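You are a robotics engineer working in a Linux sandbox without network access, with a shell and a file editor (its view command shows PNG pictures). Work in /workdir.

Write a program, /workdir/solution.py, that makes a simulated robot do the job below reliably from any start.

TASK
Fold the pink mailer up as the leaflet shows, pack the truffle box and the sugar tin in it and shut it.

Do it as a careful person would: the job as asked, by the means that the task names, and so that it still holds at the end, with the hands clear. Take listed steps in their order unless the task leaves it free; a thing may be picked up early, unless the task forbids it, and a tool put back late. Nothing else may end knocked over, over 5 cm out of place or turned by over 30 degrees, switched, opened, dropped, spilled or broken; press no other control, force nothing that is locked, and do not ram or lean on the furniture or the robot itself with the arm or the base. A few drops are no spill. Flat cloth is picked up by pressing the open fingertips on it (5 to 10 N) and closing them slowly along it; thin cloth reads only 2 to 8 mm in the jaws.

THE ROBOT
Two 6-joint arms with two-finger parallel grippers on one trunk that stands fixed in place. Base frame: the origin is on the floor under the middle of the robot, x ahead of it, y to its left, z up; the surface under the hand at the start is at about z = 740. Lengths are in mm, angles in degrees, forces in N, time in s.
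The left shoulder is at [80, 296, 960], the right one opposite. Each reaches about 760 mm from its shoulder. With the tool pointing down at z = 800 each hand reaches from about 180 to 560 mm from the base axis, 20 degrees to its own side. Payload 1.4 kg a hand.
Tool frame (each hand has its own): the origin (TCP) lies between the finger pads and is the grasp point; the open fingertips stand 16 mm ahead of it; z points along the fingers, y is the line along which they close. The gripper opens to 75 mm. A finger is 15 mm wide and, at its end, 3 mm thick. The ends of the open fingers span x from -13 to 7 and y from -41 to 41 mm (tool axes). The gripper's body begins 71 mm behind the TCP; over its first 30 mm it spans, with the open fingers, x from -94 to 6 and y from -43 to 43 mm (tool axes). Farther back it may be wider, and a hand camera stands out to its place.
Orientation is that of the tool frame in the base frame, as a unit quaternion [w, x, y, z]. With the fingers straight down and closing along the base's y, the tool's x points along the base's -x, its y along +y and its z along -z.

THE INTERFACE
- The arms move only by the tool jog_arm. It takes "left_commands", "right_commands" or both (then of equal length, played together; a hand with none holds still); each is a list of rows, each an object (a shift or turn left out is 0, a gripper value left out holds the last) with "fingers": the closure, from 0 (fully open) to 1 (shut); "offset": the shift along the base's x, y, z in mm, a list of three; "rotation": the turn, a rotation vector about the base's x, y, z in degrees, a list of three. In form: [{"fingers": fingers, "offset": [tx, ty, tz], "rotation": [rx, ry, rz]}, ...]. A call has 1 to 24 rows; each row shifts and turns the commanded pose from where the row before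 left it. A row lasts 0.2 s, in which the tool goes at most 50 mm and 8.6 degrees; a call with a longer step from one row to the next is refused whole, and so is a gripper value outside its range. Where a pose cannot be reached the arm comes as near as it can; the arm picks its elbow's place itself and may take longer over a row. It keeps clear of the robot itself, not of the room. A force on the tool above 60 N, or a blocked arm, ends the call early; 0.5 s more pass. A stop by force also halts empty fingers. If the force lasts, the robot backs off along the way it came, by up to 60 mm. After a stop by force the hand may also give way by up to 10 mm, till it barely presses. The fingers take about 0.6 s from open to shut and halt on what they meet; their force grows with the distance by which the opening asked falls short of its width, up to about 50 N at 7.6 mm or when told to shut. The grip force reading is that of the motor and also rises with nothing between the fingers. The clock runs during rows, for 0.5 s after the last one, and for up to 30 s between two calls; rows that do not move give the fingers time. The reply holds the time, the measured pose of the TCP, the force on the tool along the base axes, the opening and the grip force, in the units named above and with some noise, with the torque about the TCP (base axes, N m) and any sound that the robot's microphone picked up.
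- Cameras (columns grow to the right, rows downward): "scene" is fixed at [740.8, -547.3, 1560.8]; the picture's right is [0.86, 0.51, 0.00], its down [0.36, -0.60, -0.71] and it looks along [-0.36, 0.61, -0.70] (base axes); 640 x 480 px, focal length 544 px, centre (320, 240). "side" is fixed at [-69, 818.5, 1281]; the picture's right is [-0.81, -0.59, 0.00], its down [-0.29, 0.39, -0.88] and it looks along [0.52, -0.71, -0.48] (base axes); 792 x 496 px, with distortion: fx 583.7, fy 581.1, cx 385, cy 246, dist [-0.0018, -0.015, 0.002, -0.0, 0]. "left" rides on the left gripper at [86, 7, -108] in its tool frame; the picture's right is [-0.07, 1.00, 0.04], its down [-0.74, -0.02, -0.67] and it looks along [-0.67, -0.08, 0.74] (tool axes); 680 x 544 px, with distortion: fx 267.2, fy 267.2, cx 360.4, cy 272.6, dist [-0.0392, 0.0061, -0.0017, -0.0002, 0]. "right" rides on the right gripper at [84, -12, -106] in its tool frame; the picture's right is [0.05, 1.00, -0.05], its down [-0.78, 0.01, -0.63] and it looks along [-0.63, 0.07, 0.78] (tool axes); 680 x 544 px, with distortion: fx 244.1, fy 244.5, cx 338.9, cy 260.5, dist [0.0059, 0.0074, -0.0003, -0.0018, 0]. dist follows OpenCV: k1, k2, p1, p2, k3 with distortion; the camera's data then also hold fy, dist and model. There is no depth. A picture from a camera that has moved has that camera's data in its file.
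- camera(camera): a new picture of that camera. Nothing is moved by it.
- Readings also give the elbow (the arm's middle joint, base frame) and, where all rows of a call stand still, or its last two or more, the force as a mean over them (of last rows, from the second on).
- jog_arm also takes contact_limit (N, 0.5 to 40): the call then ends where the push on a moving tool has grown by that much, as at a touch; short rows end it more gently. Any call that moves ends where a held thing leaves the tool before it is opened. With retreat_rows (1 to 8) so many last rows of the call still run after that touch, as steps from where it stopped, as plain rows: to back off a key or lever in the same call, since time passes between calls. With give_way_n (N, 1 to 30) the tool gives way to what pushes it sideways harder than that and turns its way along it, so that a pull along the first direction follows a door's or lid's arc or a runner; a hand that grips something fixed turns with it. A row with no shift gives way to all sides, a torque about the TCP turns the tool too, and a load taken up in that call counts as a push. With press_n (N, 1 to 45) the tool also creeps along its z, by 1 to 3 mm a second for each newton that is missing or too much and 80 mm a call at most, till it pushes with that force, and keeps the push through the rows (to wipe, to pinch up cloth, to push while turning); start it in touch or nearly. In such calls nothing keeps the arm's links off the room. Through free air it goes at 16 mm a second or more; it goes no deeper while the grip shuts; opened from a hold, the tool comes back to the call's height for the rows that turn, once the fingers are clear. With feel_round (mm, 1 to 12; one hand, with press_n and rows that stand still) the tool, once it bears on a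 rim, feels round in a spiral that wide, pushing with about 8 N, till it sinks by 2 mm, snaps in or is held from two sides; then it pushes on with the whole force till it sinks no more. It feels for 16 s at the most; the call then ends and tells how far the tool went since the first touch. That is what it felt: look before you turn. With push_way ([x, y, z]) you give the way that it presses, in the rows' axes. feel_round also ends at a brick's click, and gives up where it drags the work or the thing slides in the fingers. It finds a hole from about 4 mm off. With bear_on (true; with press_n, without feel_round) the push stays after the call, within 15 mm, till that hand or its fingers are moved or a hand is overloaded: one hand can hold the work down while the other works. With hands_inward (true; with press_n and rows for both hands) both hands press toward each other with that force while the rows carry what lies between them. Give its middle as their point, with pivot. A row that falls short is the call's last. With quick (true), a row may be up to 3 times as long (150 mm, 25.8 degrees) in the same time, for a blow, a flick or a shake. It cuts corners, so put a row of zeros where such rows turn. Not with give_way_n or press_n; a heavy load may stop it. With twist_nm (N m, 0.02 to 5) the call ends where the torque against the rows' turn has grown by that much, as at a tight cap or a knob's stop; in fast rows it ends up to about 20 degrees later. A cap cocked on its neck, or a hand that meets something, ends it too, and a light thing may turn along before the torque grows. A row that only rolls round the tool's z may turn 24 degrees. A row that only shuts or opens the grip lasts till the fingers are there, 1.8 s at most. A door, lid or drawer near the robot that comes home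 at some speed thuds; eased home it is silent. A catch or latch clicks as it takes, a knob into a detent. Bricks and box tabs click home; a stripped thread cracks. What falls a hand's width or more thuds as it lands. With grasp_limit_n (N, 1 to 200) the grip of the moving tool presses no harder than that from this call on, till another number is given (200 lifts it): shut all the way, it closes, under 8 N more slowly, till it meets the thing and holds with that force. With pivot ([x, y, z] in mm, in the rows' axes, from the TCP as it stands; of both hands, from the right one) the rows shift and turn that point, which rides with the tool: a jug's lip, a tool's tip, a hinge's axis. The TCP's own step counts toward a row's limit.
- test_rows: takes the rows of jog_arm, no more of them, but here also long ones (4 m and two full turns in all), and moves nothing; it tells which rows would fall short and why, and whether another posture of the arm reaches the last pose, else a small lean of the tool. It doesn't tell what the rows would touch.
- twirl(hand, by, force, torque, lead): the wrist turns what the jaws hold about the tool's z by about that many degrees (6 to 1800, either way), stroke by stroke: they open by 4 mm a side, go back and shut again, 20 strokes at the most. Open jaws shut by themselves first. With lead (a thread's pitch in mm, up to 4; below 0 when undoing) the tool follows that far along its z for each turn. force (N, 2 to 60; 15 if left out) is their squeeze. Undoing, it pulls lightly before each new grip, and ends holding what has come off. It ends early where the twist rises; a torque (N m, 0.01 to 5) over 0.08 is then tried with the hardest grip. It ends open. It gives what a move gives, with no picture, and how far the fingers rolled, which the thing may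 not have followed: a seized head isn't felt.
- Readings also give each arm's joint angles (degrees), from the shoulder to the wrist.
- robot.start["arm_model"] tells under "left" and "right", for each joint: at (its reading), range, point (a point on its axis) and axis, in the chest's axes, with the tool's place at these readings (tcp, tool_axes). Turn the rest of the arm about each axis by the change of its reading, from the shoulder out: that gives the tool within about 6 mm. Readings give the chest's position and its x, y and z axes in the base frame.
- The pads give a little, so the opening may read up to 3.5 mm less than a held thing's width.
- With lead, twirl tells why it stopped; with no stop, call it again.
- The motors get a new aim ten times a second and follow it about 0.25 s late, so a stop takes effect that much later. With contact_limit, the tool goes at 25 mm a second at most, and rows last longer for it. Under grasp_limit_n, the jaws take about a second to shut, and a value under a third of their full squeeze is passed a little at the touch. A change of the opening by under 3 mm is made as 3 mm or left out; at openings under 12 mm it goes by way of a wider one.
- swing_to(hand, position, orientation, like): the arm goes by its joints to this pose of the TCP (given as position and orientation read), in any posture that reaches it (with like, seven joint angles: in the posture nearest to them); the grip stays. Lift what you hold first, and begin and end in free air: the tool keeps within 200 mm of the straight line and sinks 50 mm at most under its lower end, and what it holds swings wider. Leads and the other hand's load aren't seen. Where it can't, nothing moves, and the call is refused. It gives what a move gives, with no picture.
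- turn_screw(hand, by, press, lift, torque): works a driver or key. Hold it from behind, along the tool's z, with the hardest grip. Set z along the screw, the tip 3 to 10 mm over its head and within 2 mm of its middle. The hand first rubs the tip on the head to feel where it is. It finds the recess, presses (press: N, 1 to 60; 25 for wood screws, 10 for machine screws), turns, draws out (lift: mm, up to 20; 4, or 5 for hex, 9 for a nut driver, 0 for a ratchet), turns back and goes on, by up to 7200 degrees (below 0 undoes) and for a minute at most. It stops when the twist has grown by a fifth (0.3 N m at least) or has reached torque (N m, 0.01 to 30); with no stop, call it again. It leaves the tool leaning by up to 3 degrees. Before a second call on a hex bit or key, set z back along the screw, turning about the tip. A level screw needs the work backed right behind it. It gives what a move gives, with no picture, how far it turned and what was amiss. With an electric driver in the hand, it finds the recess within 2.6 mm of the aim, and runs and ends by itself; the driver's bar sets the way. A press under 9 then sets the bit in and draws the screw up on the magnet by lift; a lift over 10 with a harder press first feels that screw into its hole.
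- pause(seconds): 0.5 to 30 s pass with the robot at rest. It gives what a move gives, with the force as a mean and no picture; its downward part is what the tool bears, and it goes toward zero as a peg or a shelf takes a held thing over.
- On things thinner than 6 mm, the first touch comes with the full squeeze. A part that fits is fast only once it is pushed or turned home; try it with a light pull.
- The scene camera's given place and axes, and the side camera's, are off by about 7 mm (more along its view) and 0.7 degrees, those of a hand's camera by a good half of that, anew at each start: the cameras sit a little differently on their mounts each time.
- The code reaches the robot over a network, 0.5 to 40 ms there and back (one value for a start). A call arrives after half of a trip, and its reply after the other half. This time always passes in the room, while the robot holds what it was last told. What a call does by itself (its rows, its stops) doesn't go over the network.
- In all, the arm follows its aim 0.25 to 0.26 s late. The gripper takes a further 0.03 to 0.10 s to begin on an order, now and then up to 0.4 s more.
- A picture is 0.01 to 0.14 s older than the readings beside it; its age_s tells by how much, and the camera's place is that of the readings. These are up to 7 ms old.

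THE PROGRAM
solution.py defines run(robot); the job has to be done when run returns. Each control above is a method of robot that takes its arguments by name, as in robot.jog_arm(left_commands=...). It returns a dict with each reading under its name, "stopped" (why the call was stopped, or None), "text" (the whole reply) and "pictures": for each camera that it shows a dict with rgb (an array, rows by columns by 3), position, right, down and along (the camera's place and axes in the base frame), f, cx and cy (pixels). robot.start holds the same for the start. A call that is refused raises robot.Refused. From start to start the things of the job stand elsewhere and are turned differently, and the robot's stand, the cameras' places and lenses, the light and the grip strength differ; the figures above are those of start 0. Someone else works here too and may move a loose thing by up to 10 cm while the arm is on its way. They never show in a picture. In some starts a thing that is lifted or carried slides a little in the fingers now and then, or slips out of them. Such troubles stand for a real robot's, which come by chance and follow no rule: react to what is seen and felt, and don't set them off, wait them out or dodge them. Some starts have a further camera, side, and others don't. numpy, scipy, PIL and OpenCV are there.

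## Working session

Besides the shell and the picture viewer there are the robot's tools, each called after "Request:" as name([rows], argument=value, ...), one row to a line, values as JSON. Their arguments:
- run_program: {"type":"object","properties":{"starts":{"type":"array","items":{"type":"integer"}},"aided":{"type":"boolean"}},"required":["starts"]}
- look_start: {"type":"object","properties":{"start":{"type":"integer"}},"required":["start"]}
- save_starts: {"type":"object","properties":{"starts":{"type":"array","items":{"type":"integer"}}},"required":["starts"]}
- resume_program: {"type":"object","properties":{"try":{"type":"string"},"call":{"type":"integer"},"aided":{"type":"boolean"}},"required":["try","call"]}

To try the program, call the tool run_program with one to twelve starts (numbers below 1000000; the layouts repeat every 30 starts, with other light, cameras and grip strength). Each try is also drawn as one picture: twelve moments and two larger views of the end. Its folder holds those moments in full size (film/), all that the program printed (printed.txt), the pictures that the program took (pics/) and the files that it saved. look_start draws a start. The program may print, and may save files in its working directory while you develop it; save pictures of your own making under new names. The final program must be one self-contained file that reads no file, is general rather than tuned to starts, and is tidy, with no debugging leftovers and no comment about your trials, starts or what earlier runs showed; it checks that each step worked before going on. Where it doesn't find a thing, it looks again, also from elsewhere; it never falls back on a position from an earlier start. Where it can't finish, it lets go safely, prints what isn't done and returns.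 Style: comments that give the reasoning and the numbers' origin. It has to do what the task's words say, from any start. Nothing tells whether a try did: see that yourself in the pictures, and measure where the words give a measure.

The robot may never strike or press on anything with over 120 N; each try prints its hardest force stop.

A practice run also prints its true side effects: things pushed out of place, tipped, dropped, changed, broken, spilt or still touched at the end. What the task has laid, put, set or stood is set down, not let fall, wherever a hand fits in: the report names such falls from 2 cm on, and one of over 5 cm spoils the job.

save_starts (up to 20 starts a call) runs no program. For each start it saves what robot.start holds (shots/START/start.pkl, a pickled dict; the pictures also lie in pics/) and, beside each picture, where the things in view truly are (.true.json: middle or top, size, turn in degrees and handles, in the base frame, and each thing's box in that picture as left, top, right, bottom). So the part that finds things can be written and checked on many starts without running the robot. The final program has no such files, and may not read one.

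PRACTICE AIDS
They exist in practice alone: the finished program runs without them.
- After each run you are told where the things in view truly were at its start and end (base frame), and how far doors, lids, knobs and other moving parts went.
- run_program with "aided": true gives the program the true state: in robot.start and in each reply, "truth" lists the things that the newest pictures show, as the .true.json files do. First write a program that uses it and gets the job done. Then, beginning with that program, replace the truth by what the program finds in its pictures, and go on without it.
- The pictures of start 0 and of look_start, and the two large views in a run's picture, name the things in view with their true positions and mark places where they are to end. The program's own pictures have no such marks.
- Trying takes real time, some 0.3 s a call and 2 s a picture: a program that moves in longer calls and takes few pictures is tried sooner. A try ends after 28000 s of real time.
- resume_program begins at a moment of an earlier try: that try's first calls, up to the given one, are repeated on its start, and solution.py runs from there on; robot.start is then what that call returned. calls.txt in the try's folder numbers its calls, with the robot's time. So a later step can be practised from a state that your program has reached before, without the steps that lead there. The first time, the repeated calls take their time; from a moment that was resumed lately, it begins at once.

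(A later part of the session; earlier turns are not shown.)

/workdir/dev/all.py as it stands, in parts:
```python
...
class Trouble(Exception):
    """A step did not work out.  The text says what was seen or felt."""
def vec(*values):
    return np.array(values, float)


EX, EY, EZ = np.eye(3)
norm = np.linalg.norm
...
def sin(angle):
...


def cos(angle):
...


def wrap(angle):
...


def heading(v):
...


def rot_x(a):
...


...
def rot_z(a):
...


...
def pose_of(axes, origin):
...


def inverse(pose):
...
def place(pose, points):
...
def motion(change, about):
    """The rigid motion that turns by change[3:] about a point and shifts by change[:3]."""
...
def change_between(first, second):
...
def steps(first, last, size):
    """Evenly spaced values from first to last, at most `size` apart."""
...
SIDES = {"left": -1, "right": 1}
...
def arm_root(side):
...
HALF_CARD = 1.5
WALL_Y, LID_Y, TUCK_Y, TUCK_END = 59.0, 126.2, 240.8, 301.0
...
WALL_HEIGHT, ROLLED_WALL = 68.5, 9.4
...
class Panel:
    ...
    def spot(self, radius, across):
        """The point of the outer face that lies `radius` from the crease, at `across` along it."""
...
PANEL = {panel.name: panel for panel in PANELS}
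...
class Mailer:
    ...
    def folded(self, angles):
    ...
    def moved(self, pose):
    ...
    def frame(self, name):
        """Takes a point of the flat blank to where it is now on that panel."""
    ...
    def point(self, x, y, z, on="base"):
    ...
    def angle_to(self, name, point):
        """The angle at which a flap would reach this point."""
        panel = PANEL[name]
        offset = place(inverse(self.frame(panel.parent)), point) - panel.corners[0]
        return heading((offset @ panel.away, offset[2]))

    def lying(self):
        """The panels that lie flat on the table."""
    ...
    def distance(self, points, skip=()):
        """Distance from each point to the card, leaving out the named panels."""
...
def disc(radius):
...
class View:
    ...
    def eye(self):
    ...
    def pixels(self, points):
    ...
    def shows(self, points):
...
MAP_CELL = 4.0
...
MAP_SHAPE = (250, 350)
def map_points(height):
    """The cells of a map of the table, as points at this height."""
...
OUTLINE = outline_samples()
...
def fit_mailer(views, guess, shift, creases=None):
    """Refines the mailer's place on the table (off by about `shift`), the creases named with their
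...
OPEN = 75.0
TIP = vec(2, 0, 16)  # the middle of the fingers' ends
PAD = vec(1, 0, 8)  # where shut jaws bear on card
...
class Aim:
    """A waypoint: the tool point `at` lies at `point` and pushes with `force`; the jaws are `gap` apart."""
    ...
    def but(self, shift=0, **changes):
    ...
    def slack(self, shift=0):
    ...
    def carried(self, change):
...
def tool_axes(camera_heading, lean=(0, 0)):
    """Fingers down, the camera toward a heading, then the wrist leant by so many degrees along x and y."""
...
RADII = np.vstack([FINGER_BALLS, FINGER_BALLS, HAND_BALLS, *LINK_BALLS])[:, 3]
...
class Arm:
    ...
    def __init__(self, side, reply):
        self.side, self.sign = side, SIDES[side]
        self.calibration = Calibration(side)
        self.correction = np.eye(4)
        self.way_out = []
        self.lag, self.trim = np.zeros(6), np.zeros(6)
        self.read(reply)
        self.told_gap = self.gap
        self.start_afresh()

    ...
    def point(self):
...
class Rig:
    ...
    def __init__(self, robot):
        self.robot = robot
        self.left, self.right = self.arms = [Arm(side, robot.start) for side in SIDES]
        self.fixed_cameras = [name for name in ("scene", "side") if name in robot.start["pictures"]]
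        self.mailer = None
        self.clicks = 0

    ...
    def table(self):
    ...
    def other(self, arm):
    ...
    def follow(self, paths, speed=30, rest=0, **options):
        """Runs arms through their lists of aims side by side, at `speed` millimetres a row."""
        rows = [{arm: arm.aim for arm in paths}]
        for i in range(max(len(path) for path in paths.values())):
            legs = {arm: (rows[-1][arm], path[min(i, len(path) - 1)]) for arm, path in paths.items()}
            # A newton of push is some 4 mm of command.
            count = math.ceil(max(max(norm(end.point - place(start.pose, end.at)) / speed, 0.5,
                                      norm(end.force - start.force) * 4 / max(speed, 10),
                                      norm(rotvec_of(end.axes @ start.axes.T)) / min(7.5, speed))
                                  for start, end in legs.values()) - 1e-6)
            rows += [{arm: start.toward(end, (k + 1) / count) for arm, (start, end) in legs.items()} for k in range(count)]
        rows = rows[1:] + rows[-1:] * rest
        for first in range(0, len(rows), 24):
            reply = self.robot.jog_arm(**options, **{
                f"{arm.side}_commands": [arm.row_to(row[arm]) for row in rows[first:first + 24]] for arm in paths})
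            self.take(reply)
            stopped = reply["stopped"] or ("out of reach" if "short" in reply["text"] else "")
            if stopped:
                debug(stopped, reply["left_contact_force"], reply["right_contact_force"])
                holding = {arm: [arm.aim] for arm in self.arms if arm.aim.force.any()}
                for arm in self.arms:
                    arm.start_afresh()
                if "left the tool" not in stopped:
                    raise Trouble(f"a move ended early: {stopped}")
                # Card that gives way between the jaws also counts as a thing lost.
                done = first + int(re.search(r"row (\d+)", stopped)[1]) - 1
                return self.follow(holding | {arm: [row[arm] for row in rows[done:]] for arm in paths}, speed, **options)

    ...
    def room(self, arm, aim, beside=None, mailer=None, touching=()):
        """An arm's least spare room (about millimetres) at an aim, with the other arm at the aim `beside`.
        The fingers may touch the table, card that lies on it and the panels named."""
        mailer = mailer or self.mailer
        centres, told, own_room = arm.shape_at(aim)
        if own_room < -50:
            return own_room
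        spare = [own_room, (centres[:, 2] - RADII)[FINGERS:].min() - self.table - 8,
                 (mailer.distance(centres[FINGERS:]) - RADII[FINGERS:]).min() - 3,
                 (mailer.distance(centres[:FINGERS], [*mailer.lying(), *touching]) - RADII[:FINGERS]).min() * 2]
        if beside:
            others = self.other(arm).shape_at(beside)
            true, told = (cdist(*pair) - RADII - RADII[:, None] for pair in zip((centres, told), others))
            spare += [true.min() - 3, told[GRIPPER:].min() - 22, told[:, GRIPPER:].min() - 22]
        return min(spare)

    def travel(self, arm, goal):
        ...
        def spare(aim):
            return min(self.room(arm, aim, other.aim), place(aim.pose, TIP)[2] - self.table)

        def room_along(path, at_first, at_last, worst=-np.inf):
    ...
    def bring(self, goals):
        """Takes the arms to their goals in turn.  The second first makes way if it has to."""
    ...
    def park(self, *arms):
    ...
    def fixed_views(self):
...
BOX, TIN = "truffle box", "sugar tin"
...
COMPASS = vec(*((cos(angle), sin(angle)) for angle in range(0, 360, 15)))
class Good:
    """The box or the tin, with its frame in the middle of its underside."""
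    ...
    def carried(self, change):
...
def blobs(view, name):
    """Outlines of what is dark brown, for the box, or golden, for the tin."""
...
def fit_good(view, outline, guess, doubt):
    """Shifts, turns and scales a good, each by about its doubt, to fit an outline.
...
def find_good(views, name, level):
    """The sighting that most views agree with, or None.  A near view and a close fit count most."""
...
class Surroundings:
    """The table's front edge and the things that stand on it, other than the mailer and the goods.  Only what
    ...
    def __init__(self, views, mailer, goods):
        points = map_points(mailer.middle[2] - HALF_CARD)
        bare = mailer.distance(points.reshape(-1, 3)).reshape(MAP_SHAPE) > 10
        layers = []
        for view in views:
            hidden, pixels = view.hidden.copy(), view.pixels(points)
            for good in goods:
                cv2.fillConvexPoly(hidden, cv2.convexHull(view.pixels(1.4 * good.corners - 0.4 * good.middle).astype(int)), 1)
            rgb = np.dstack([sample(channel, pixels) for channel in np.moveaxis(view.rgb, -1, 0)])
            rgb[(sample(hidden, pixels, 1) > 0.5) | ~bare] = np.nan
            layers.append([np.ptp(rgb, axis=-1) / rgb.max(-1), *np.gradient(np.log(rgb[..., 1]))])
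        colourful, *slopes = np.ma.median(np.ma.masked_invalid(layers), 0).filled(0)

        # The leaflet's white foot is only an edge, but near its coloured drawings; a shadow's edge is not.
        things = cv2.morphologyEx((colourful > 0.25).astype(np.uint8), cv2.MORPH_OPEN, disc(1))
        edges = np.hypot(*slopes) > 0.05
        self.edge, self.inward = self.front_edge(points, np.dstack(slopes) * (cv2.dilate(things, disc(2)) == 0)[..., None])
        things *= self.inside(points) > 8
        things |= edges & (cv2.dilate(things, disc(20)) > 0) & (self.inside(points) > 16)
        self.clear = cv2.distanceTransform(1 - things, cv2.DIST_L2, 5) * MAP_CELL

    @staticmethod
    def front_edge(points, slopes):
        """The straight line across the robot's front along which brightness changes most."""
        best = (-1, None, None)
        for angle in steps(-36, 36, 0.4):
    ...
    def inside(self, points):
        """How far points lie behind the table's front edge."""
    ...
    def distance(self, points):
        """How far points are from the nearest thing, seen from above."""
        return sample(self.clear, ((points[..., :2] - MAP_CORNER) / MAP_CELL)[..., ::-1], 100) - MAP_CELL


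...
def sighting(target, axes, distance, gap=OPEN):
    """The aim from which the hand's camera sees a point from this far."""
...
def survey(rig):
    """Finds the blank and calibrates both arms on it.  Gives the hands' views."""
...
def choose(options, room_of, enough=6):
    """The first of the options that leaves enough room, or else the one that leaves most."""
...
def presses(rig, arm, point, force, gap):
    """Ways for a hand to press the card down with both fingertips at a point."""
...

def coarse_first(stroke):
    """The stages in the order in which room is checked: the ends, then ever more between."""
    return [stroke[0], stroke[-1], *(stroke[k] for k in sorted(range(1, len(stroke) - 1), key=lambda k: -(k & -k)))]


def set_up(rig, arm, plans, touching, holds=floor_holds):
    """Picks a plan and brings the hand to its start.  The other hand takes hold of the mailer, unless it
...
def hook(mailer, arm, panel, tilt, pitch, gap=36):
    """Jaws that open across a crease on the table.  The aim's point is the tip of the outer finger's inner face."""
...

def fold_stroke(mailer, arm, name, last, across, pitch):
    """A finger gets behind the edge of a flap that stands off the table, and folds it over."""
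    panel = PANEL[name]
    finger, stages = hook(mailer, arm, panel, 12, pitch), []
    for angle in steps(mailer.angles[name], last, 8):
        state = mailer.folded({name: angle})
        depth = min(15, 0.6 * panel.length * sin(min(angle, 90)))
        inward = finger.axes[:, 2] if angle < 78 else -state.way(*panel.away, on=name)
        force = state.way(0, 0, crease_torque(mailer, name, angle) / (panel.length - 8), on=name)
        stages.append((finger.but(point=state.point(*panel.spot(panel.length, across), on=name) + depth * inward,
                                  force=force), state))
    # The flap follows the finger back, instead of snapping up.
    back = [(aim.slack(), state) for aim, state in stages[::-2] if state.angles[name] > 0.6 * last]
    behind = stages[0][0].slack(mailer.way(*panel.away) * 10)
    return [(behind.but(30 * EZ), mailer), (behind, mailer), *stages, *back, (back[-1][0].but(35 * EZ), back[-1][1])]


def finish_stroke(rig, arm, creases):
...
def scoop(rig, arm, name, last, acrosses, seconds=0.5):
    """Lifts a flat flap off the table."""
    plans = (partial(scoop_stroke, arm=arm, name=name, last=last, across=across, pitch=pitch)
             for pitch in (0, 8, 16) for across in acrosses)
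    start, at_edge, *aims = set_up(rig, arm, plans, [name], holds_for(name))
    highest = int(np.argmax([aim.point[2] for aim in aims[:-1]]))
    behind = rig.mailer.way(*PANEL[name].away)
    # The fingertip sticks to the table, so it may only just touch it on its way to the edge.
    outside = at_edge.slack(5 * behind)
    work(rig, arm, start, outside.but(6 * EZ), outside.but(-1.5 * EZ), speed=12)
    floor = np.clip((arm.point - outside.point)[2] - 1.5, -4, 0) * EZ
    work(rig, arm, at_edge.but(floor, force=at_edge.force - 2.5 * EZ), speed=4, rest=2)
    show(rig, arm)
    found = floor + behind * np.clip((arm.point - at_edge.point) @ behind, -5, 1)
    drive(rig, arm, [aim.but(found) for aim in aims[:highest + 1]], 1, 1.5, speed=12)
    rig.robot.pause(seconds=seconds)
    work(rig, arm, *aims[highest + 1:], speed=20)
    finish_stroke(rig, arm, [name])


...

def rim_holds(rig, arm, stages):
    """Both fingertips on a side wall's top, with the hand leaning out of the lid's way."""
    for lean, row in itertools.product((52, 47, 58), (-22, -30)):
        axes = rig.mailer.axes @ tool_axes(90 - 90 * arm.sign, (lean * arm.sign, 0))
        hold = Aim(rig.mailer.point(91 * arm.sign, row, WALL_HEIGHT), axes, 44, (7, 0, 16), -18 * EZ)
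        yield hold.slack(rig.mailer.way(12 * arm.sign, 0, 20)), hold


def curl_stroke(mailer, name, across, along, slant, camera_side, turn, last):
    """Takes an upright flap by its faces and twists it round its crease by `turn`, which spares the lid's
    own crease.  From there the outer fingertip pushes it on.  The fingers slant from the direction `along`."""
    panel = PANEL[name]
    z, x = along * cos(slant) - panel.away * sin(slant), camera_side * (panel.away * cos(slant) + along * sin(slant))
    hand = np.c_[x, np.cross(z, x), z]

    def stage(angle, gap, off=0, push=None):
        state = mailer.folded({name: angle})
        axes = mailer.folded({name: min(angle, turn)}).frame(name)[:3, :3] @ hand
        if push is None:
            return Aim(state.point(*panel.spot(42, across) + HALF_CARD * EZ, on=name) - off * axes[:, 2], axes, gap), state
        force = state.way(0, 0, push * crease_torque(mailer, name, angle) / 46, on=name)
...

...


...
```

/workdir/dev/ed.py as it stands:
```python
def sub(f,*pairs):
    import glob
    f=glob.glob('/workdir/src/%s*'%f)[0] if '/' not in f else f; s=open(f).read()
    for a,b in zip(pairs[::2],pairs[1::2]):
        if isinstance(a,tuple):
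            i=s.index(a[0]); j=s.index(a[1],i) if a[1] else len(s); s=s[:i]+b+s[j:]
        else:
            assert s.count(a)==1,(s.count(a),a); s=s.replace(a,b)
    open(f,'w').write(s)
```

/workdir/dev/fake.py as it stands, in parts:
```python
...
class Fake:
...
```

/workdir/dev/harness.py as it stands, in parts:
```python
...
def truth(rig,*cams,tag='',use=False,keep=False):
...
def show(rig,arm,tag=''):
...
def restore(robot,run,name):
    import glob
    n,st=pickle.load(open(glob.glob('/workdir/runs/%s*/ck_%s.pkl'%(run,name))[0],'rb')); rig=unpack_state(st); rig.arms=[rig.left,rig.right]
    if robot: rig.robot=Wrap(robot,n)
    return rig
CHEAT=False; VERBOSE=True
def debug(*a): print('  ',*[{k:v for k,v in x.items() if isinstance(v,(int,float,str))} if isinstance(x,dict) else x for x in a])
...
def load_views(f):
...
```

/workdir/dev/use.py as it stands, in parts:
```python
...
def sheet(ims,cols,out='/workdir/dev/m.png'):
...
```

View /workdir/dev/m.png

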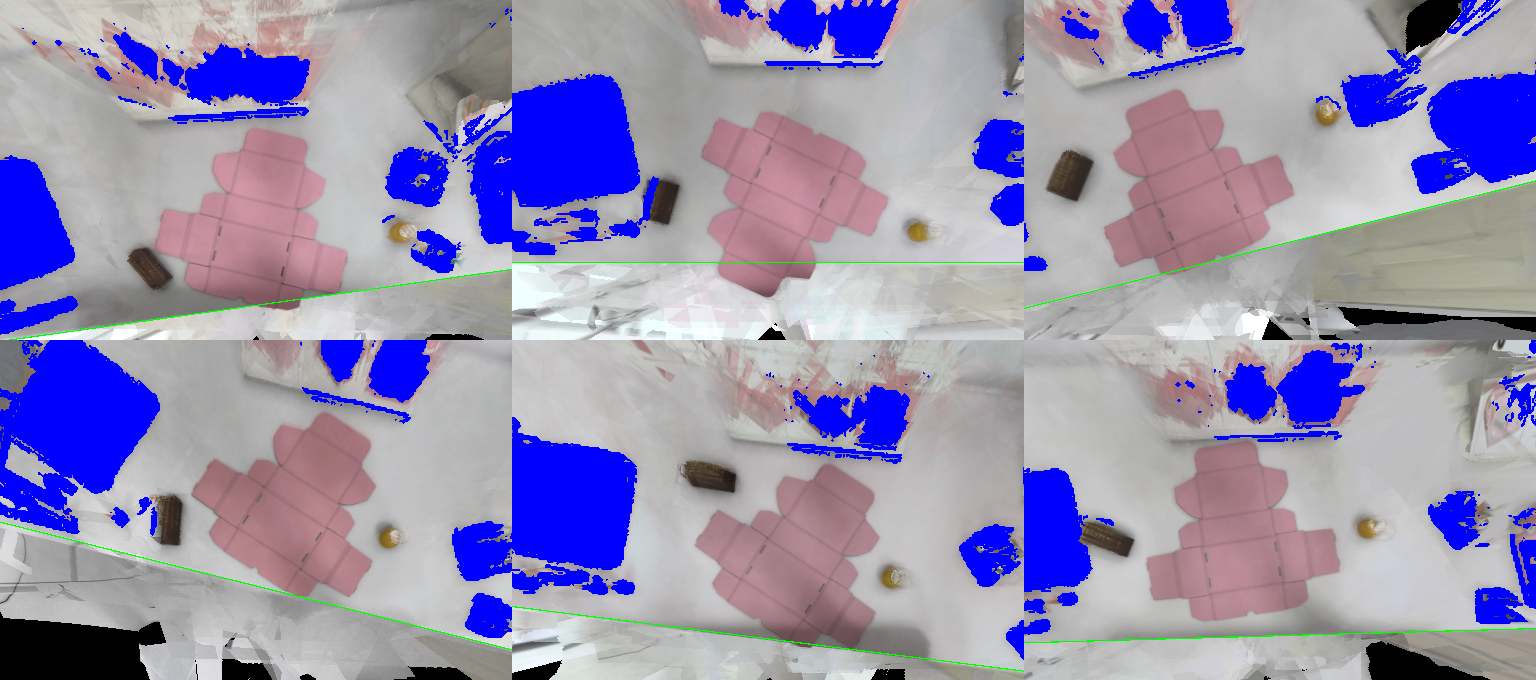

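```bash
cd /workdir/dev; cat > p.py <<'E'
from ed import sub
sub('f_',("        # The leaflet's white foot","        self.clear ="),'''        things = cv2.morphologyEx((colourful > 0.25).astype(np.uint8), cv2.MORPH_OPEN, disc(1))
        self.edge, self.inward = self.front_edge(points, np.dstack(slopes) * (cv2.dilate(things, disc(2)) == 0)[..., None])
        things = cv2.dilate(things * (self.inside(points) > 8), disc(1))
        # The leaflet's white foot shows only as a long edge that comes near its coloured drawings.
        edges = (np.hypot(*slopes) > 0.05) & (self.inside(points) > 250)
        _, labels, sizes, _ = cv2.connectedComponentsWithStats(cv2.dilate(edges.astype(np.uint8), disc(1)))
        near = np.unique(labels[edges & (cv2.dilate(things, disc(20)) > 0)])
        things |= edges & np.isin(labels, near[sizes[near, cv2.CC_STAT_WIDTH] * MAP_CELL > 150])
        for good in goods:
            things[cdist(points.reshape(-1, 3), good.corners).min(1).reshape(MAP_SHAPE) < 22] = 0
''','''100) - MAP_CELL
''','''100) - MAP_CELL / 2

    def room(self, points):
        """Their distance in space.  None of those things but the leaflet, which leans away, is over 65 mm high."""
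        return np.hypot(np.maximum(self.distance(points), 0), np.maximum(points[:, 2] - self.level - 65, 0))
''','        points = map_points(mailer.middle[2] - HALF_CARD)\n','        self.level = mailer.middle[2] - HALF_CARD\n        points = map_points(self.level)\n')
sub('e_','        self.way_out = []\n','        self.way_out, self.load = [], None\n',
'        self.mailer = None\n','        self.mailer, self.surroundings, self.goods = None, None, {}\n',
'        if beside:\n','''        if self.surroundings:
            spare.append((self.surroundings.room(centres) - RADII).min() - 5)
        if beside:
''',
'''            return min(self.room(arm, aim, other.aim), place(aim.pose, TIP)[2] - self.table)
''','''            least = min(self.room(arm, aim, other.aim), place(aim.pose, TIP)[2] - self.table)
            if not arm.load:
                return least
            load = place(aim.pose, arm.load.corners)
            return min(least, self.mailer.distance(load).min(), self.surroundings.room(load).min(), load[:, 2].min() - self.table)
''','if "left the tool" not in stopped:','if "left the tool" not in stopped or any(arm.load for arm in self.arms):')
sub('i_','def fold_stroke(mailer, arm, name, last, across, pitch):','def fold_stroke(mailer, arm, name, last, across, pitch, tilt):',
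'''    panel = PANEL[name]
    finger, stages = hook(mailer, arm, panel, 12, pitch), []
    for angle in steps(mailer.angles[name], last, 8):
        state = mailer.folded({name: angle})
''','''    panel, stages = PANEL[name], []
    for angle in steps(mailer.angles[name], last, 8):
        state, finger = mailer.folded({name: angle}), hook(mailer, arm, panel, np.interp(angle, (40, 90), (tilt, 12)), pitch)
''','''across=across, pitch=pitch)
             for pitch in (20, 35, 5) for''','''across=across, pitch=pitch, tilt=tilt)
             for tilt in (12, 2) for pitch in (20, 35, 5) for''')
sub('k_',('def rim_holds','def curl_stroke'),'')
sub('h_','def coarse_first','''def rim_holds(rig, arm, stages):
    """Both fingertips on a side wall's top, with the hand leaning out of the lid's way."""
    for lean, row in itertools.product((52, 47, 58), (-22, -30)):
        axes = rig.mailer.axes @ tool_axes(90 - 90 * arm.sign, (lean * arm.sign, 0))
        hold = Aim(rig.mailer.point(91 * arm.sign, row, WALL_HEIGHT), axes, 44, (7, 0, 16), -18 * EZ)
        yield hold.slack(rig.mailer.way(12 * arm.sign, 0, 20)), hold


def coarse_first''')
sub('../dev/harness.py','rig.arms=[rig.left,rig.right]\n','''rig.arms=[rig.left,rig.right]
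    for a in rig.arms: a.__dict__.setdefault('load',None)
    for k,v in dict(surroundings=None,goods={}).items(): rig.__dict__.setdefault(k,v)
''')
E
python p.py
cat > ../src/j1_goods.py <<'E'
# ------------------------------------------------------------------------------------------------
# Handling the goods.
# ------------------------------------------------------------------------------------------------

GRIP_FORCE = {BOX: 10, TIN: 14}  # gentle, and still ten times their weight


def nearest_arms(rig, point):
    return sorted(rig.arms, key=lambda arm: norm(arm_root(arm.side) - point))


def seek(rig, name):
    """Looks for a good with all cameras, and then from above the table, part by part."""
    rig.park(*rig.arms)
    views = [*rig.fixed_views(), *map(rig.view, rig.arms)]
    targets = [vec(x, y, rig.table) for y in (330, -330, 0) for x in (380, 600)]
    if name in rig.goods:
        targets.sort(key=lambda target: norm(target - rig.goods[name].middle))
    while not (good := find_good(views, name, rig.table)):
        if not targets:
            raise Trouble(f"the {name} is not to be seen")
        target = targets.pop(0)
        arm = nearest_arms(rig, target)[0]
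        homeward = heading(arm_root(arm.side) - target)
        rig.bring({arm: sighting(target, tool_axes(homeward, 10 * vec(cos(homeward), sin(homeward))), 330)})
        views = [rig.view(arm)]
    rig.goods[name] = good


def grips(rig, good):
    """Ways to take a good across its width, with the fingertips 3 mm off the table.  The hand is best pitched
    by 22 degrees, as it has to be in the tray."""
    for tilt in (0,) if good.name == TIN else (0, 7, -7, 13, -13):
        for arm, pitch in itertools.product(nearest_arms(rig, good.middle), (22, 30, 14, 38)):
            homeward, lengthwise = heading(arm_root(arm.side) - good.middle), heading(good.pose[:, 0])
            for toward in homeward + vec(0, 25, -25, 50, -50, 80, -80) if good.name == TIN else (lengthwise, lengthwise + 180):
                axes = rot_z(toward) @ rot_x(tilt) @ tool_axes(0, (pitch, 0))
                height = max(12.5 + 30 * sin(abs(tilt)), good.size[2] / 2)
                yield arm, Aim((*good.middle[:2], rig.table + height), axes, min(OPEN, good.size[1] + 24), PAD)


def pull_nearer(rig, good):
    """Draws a good that no hand can take toward the robot, with the fingertips on its top."""
    arm = nearest_arms(rig, good.middle)[0]
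    homeward = heading(arm_root(arm.side) - good.middle)
    ways = [90 * vec(cos(homeward + turn), sin(homeward + turn), 0) for turn in (0, 25, -25, 50, -50, 80, -80)]

    def room_of(option):
        press, way = option
        for share in (0.5, 1):
            corners = good.corners + share * way
            yield min(rig.surroundings.distance(corners).min(), rig.mailer.distance(corners).min(),
                      rig.surroundings.inside(corners).min()) - 10 * share
        yield from (rig.room(arm, aim) for aim in (press.slack(30 * EZ), press.but(way)))

    press, way = choose(itertools.product(presses(rig, arm, place(good.pose, good.size[2] * EZ), 3.5, 24), ways), room_of)
    rig.bring({arm: press.slack(30 * EZ)})
    rig.move(arm, press.slack(), press, press.but(way), press.slack(way), press.slack(way + 40 * EZ), speed=10)
    rig.goods[good.name] = good.carried(pose_of(np.eye(3), way))


def pick_up(rig, name):
    """Takes a good from the table and gives the arm that has it.  It is sought anew just above it,
    since someone may have moved it."""
    for _ in range(8):
        good = rig.goods[name]
        try:
            arm, grip = choose(grips(rig, good), lambda way: (rig.room(way[0], way[1].but(up * EZ)) for up in (0, 50)))
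        except Trouble:
            pull_nearer(rig, good)
            continue
        if norm(change_between(arm.aim.pose, grip.but(50 * EZ).pose)) > 15:
            rig.bring({arm: grip.but(50 * EZ)})
        seen = find_good([rig.view(arm)], name, rig.table)
        debug(name, good.middle, seen and seen.middle, seen and seen.size)
        if not seen:
            seek(rig, name)
            continue
        rig.goods[name] = seen
        turn = wrap(2 * (heading(seen.pose[:, 0]) - heading(good.pose[:, 0]))) / 2 * (name == BOX)
        if norm(seen.middle - good.middle) > 12 or abs(turn) > 8:
            continue
        grip = grip.but(point=(*seen.middle[:2], grip.point[2]), axes=rot_z(turn) @ grip.axes)
        rig.move(arm, grip.but(35 * EZ), grip, speed=12)
        show(rig, arm)
        if arm.point[2] < grip.point[2] + 8:  # or else a finger has landed on something
            rig.move(arm, grip.but(gap=0), rest=6, grasp_limit_n=GRIP_FORCE[name])
            debug("width", arm.gap)
            if abs(arm.gap - seen.size[1]) < 8:
                size = seen.size * (arm.gap + 1) / seen.size[1]
                arm.load = Good(name, size, inverse(arm.pose) @ seen.pose)
                rig.move(arm, grip.but(50 * EZ, gap=0), speed=15)
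                return arm
        rig.move(arm, grip, grip, grip.but(50 * EZ), grasp_limit_n=200)
    raise Trouble(f"the {name} could not be picked up")


def check_load(rig, arm):
    """Measures how a good sits in the jaws now.  It may have slid along the pads, or out of them."""
    if abs(arm.gap - arm.load.size[1]) > 8:
        raise Trouble(f"the {arm.load.name} has slipped out of the jaws")
    view, centred = rig.view(arm), pose_of(np.eye(3), -arm.load.middle[1] * EY)
    guess = arm.load.carried(arm.pose @ centred)
    fits = [fit_good(view, outline, guess, vec(8, 1, 3, 1, 4, 1, 0.02)) for outline in blobs(view, guess.name)
            if norm(outline.mean(0) - view.pixels(guess.middle)) < 80]
    good, miss = min([*fits, (guess, 0.05)], key=lambda fit: fit[1])
    debug("load", arm.load.middle, place(inverse(arm.pose), good.middle), miss)
    arm.load = good.carried(inverse(arm.pose))


def release(rig, arm, *aims):
    rig.goods[arm.load.name], arm.load = arm.load.carried(arm.pose), None
    rig.move(arm, *aims, speed=15, grasp_limit_n=200)


def set_aside(rig, name, taken):
    """Moves a good to a free place near the robot, away from the points `taken`."""
    arm = pick_up(rig, name)
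    check_load(rig, arm)
    grip = arm.aim.but(-50 * EZ)
    good = arm.load.carried(grip.pose)
    taken = np.vstack([taken, *(other.corners for other in rig.goods.values() if other.name != name)])
    spots = sorted((vec(x, -y * arm.sign, good.middle[2]) for x in range(260, 660, 20) for y in range(200, 560, 20)),
                   key=lambda spot: norm(spot[:2] - (430, -330 * arm.sign)))
    moves = (motion(np.r_[spot - good.middle, 0, 0, turn], good.middle) for spot in spots for turn in (0, 30, -30, 60, -60))

    def room_of(move):
        corners = place(move, good.corners)
        yield min(cdist(corners[:, :2], taken[:, :2]).min() - 14, rig.surroundings.distance(corners).min() - 18,
                  rig.surroundings.inside(corners).min() - 25)
        yield from (rig.room(arm, grip.carried(move).but(up * EZ)) for up in (0, 50))

    grip = grip.carried(choose(moves, room_of, enough=12))
    rig.bring({arm: grip.but(50 * EZ)})
    rig.move(arm, grip.but(force=-1.5 * EZ), speed=12)
    free = grip.but(gap=min(OPEN, good.size[1] + 20))
    release(rig, arm, free, free, free.but(50 * EZ))


def box_stroke(mailer, arm, pitch):
    """The hand leans out of the lid's way, sets the box down and pushes it against the back wall."""
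    tilt, (_, width, height) = 17, arm.load.size

    def stage(y, z, gap, at=arm.load.middle, pitch=pitch, tilt=tilt, force=(0, 0, 0)):
        axes = mailer.axes @ rot_x(tilt) @ tool_axes(90 - 90 * arm.sign, (pitch * arm.sign, 0))
        return Aim(mailer.point(0, y, z), axes, gap, at, mailer.way(*force)), mailer

    down, face = HALF_CARD + (width * sin(tilt) + height * cos(tilt)) / 2, WALL_Y - HALF_CARD - width
    pushing = partial(stage, gap=0, at=TIP, pitch=16, tilt=14)
    return [stage(-8, 112, width), stage(6, 75, width), stage(18, down + 8, width), stage(18, down, width, force=(0, 0, -1.5)),
            stage(15, down, width + 16), stage(8, down + 32, width + 16),
            pushing(-18, 45), pushing(-20, 12), pushing(face - 4, 10, force=(0, 2, 0)), pushing(-8, 14), pushing(-20, 100)]


def tin_stroke(mailer, arm, pitch, box_width):
    """The tin goes down along the front wall.  Once it has settled it is slid back to the box, which leaves
    room for the tuck flap."""
    width, _, height = arm.load.size

    def stage(y, z, gap, force=(0, 0, 0)):
        axes = mailer.axes @ tool_axes(-90, (0, -pitch))
        return Aim(mailer.point(16 * arm.sign, y, z), axes, gap, arm.load.middle, mailer.way(*force)), mailer

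    down, front = HALF_CARD + height / 2, HALF_CARD - WALL_Y + width / 2 + 1
    back = min(WALL_Y - box_width - width / 2, -18)
    return [stage(-22, 112, width), stage(-22, 56, width), stage(front, 46, width), stage(front, down, width, (0, 0, -1.5)),
            stage(front + 2, down, width + 14), stage(front + 2, down, width), stage(back, down, width, (0, 1.2, 0)),
            stage(back, down, width + 14), stage(-24, 100, width + 14)]


def pack(rig, name):
    arm = pick_up(rig, name)
    width, pitch = arm.load.size[1], math.degrees(math.asin(arm.aim.axes[2, 0])) * -1
    if name == BOX:
        plans = [partial(box_stroke, arm=arm, pitch=pitch + change) for change in (0, -6, 6)]
    else:
        plans = [partial(tin_stroke, arm=arm, pitch=pitch, box_width=rig.goods[BOX].size[1]) for pitch in (22, 25, 19)]
    aims = set_up(rig, arm, plans, [], rim_holds)
    correction = arm.correction
    check_load(rig, arm)
    arm.correction = correction
    aims = [aim.but(at=arm.load.middle) if aim.gap else aim for aim in aims]
    rig.move(arm, *aims[:4], speed=12)
    show(rig, arm); truth(rig, arm.side)
    release(rig, arm, aims[4], aims[4])
    truth(rig, arm.side)
    if name == TIN:
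        rig.move(arm, aims[5].but(gap=0), rest=5, grasp_limit_n=GRIP_FORCE[TIN])
        rig.move(arm, aims[6].but(gap=0), speed=5, rest=1)
        show(rig, arm)
        rig.move(arm, aims[7], *aims[7:], speed=15, grasp_limit_n=200)
    else:
        rig.move(arm, *aims[5:-2], speed=10, rest=2)
        show(rig, arm)
        rig.move(arm, *aims[-2:], speed=20)
    finish_stroke(rig, arm, [])


E
cat > ../src/j2_place.py <<'E'
# ------------------------------------------------------------------------------------------------
# Bringing the mailer to where both hands can work on it.
# ------------------------------------------------------------------------------------------------

BEST_DISTANCE = 418  # Farther off the hands cannot stand upright; nearer, a hard push takes them to the robot's body.
BLANK_CENTRE = vec(0, 45, 0)


def contour(mailer):
    """Points along the card's edges, in the mailer's own frame."""
    return place(inverse(mailer.pose), [place(mailer.frames[i], point) for i, point in zip(OUTLINE[0][::3], OUTLINE[1][::3])])


def work_place(rig, mailer, distance=BEST_DISTANCE):
    """Square in front of the robot, as far as the things round it and the table's edge allow.  Flaps may hang
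    over that edge, but a fingertip could not reach one that ends just short of it."""
    around, card = rig.surroundings, contour(mailer)
    ends = [PANEL[name].spot(PANEL[name].length, across) for name, across in
            (("front wall", 26), ("left inner wall", 0), ("right inner wall", 0)) if name in mailer.lying()]

    def cost(x, y, turn):
        pose = pose_of(rot_z(turn - 90), (x, y, mailer.middle[2]))
        lack = min(around.inside(place(pose, PANEL["base"].corners)).min(), around.distance(place(pose, card)).min() - 10, 0)
        awkward = sum(-10 < around.inside(place(pose, end)) < 16 for end in ends)
        return abs(x - distance) + 2 * abs(y) + 8 * abs(turn) - 20 * lack + 25 * awkward, pose

    return min(itertools.starmap(cost, itertools.product(range(330, 475, 4), range(-40, 41, 10), (0, -4, 4))),
               key=lambda entry: entry[0])[1]


def glide(first, last):
    """The poses through which the mailer slides from one to another, turning about its centre."""
    change = change_between(*(pose @ pose_of(np.eye(3), BLANK_CENTRE) for pose in (first, last)))
    count = 2 + int(max(norm(change[:3]) / 15, norm(change[3:]) / 5))
    return [motion(change * share, place(first, BLANK_CENTRE)) @ first for share in np.linspace(0, 1, count)]


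def route_to(rig, goal):
    """Straight to the goal, or by way of a place to turn.  Gives the poses and the points that the card passes."""
    start, around, card = rig.mailer.pose, rig.surroundings, contour(rig.mailer)
    goods = np.vstack([good.corners[:len(COMPASS):2] for good in rig.goods.values()])
    middle = (place(start, BLANK_CENTRE) + place(goal, BLANK_CENTRE)) / 2
    routes = [[goal]] + [[*(pose_of(pose[:3, :3], middle + (x, y, 0) - pose[:3, :3] @ BLANK_CENTRE) for pose in (start, goal)), goal]
                         for x in range(-80, 41, 20) for y in range(-120, 121, 30)]
    wanted = min(10, *(around.distance(place(pose, card)).min() for pose in (start, goal)))

    def cost(route):
        poses = [pose for leg in zip([start, *route], route) for pose in glide(*leg)]
        swept = np.vstack([place(pose, card) for pose in poses])
        lack = min(around.distance(swept).min() - wanted, swept[:, 0].min() - 130, 0,
                   min(around.inside(place(pose, BLANK_CENTRE)) for pose in poses) - 70)
        return len(poses) + 5 * len(route) - 20 * lack + 20 * (cdist(goods, swept).min() < 15), route, swept

    return min(map(cost, routes), key=lambda entry: entry[0])[1:]


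def is_at(rig, goal, slack=1):
    change = change_between(rig.mailer.pose, goal)
    return norm(change[:2]) < 7 * slack and abs(change[5]) < 1.8 * slack


def middle_holds(rig, arm, stages):
    for x, y in ((0, 30), (50, 20), (0, 0)):
        for press in presses(rig, arm, rig.mailer.point(x * arm.sign, y, HALF_CARD), 9, 70):
            yield press.slack(40 * EZ), press


def drag_to(rig, goal, holds=middle_holds):
    """Slides the mailer under two fingertips, which grip the card four times as well as the table does."""
    for _ in range(6):
        if is_at(rig, goal):
            return
        mailer = rig.mailer
        moves = [pose @ inverse(mailer.pose) for pose in glide(mailer.pose, goal)]

        def reach(option):
            arm, above, hold = option
            for count, move in enumerate(moves):
                if rig.surroundings.inside(place(move, hold.point)) < hold.gap / 2 or min(
                        rig.room(arm, aim.carried(move), None, mailer.moved(move @ mailer.pose)) for aim in (hold, above)) < 0:
                    return count
            return len(moves)

        arm, above, hold = option = choose(((arm, *hold) for arm in nearest_arms(rig, mailer.middle) for hold in holds(rig, arm, [])),
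                                           lambda option: [10 * reach(option) - 20], enough=10 * len(moves) - 20)
        moves = moves[:reach(option)]
        if min(rig.room(arm, hold.carried(move), rig.other(arm).aim) for move in moves) < 0 or not is_at(rig, goal, 3):
            rig.park(rig.other(arm))
        rig.bring({arm: above})
        way = place(moves[-1], hold.point) - hold.point
        pull, end = way / max(norm(way), 10), hold.carried(moves[-1])
        rig.move(arm, hold.slack(), hold.but(force=-9 * EZ), *(hold.carried(move).but(force=2.5 * pull - 9 * EZ) for move in moves[1:]),
                 end.but(force=pull - 3 * EZ), end.slack(), above.carried(moves[-1]), speed=15)
        rig.mailer = mailer.moved(moves[-1] @ mailer.pose)
        look(rig, arm, shift=10)
        debug("drag", arm.side, len(moves), change_between(moves[-1] @ mailer.pose, rig.mailer.pose)[[0, 1, 5]])


def settle_blank(rig):
    """Brings the flat blank to its place, after clearing the goods from its way and from that of the fingers."""
    goal = work_place(rig, rig.mailer)
    route, swept = route_to(rig, goal)
    fingers = place(goal, [(x * sign, y, 0) for sign in (-1, 1) for x in (240, 262) for y in range(-45, 46, 15)])
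    taken = np.vstack([swept, fingers])
    debug("route", [(p[:2, 3], round(heading(p[:, 0]))) for p in route])
    for name in (BOX, TIN):
        if cdist(rig.goods[name].corners, taken).min() < 15:
            set_aside(rig, name, taken)
    for pose in route:
        drag_to(rig, pose)


E
cat > p.py <<'E'
from ed import sub
sub('e_','''        if abs(aim.gap - self.told_gap) > 3.1 or aim.gap == 0:  # The jaws make no steps under 3 mm.
            self.told_gap = aim.gap
''','''        gap = 0 if self.load else aim.gap
        if abs(gap - self.told_gap) > 3.1 or gap == 0:  # The jaws make no steps under 3 mm.
            self.told_gap = gap
''')
sub('g_','''    return views


def look''','''    return views


def map_table(rig, views):
    """Finds the goods and whatever else is on the table."""
    views = [*views, *map(rig.view, rig.arms)]
    for view in rig.fixed_views():
        view.doubt = view.doubt * 2
        if [fit_mailer([view], rig.mailer, 0.01) for _ in range(2)][-1][1] > 0.65:
            views.append(view)
    for name in (BOX, TIN):
        if good := find_good(views, name, rig.table):
            rig.goods[name] = good
        else:
            seek(rig, name)
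    rig.surroundings = Surroundings(views, rig.mailer, rig.goods.values())


def look''')
E
python p.py
cat > t.py <<'E'
from fake import *
G=use.__dict__; ims=[]
for s in (4,5,13,19,22,27):
    V,d=load_views(f'../runs/086_start{s}/survey.pkl'); rig=restore(None,f'086_start{s}','cal'); rig.robot=Fake(rig); M=rig.mailer; print('start',s); t=time.time()
    rig.fixed_views=lambda:[v for v in V if not v.side]; rig.view=lambda a:[v for v in V if v.side==a.side][-1]
    G['find_good']=find_good; map_table(rig,[v for v in V if v.side][:-2]); S=rig.surroundings
    G['find_good']=lambda v,n,l:rig.goods[n]; G['check_load']=lambda *a:0
    def jog(_j=rig.robot.jog_arm,**kw):
        r=_j(**kw)
        for a in SIDES: r[a+'_width']=max(r[a+'_width'],49)
        return r
    rig.robot.jog_arm=jog
    try: settle_blank(rig)
    except Trouble as e: print(e,traceback.extract_tb(e.__traceback__)[2:4])
    print('  %.0f s'%(time.time()-t))
    X,Y=np.meshgrid(np.arange(950,100,-2.5),np.arange(640,-640,-2.5),indexing='ij'); P=np.dstack([X,Y,0*X+M.middle[2]-1.5]); L=[]
    for v in V:
        px=v.pixels(P).astype(np.float32); im=cv2.remap(v.rgb,px[...,0],px[...,1],1); im[~v.shows(P)]=np.nan; L.append(im)
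    im=np.clip(np.nan_to_num(np.nanmedian(L,0))*190,0,255).astype(np.uint8); im[S.distance(P)<-1]=(0,0,255); im[abs(S.inside(P))<1.5]=(0,255,0); ims.append(im)
    for p in np.vstack([place(rig.mailer.pose,contour(M)),*(g.corners for g in rig.goods.values())]): cv2.circle(im,(int((640-p[1])/2.5),int((950-p[0])/2.5)),1,(255,0,0),-1)
sheet(ims,3)
E
python -W ignore t.py
```

```text
start 4
   route [(array([342.,   0.]), -90)]
   truffle box [282.9 254.7 741.7] [282.9 254.7 741.7] [94.7 41.5 19.8]
   width 49
   drag left 4 [0. 0. 0.]
  3 s
start 5
   route [(array([410.,   0.]), -90)]
   truffle box [445.2 255.6 743.5] [445.2 255.6 743.5] [97.8 42.8 20.5]
   width 49
   drag right 32 [0. 0. 0.]
  6 s
start 13
   route [(array([426.,   0.]), -90)]
   room 3
   sugar tin [ 660.  -112.   745.4] [ 660.  -112.   745.4] [53.3 53.3 19.3]
   width 49
   drag left 16 [0. 0. 0.]
  4 s
start 19
   route [(array([422.,   0.]), -90)]
   truffle box [491.7 210.2 749.5] [491.7 210.2 749.5] [103.1  45.2  21.6]
   width 49
   drag right 8 [0. 0. 0.]
  4 s
start 22
   route [(array([362.,   0.]), -90)]
   truffle box [599.4 133.5 751.8] [599.4 133.5 751.8] [103.1  45.1  21.6]
   width 49
   drag right 8 [0. 0. 0.]
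  4 s
start 27
   route [(array([368. ,  13.1]), -81), (array([367.5,  20.1]), -90), (array([386.,   0.]), -90)]
   sugar tin [ 475.6 -218.2  749.5] [ 475.6 -218.2  749.5] [51.2 51.2 18.5]
   width 49
   drag left 7 [0. 0. 0.]
   drag left 3 [0. 0. 0.]
   drag left 3 [0. 0. 0.]
  3 s
```

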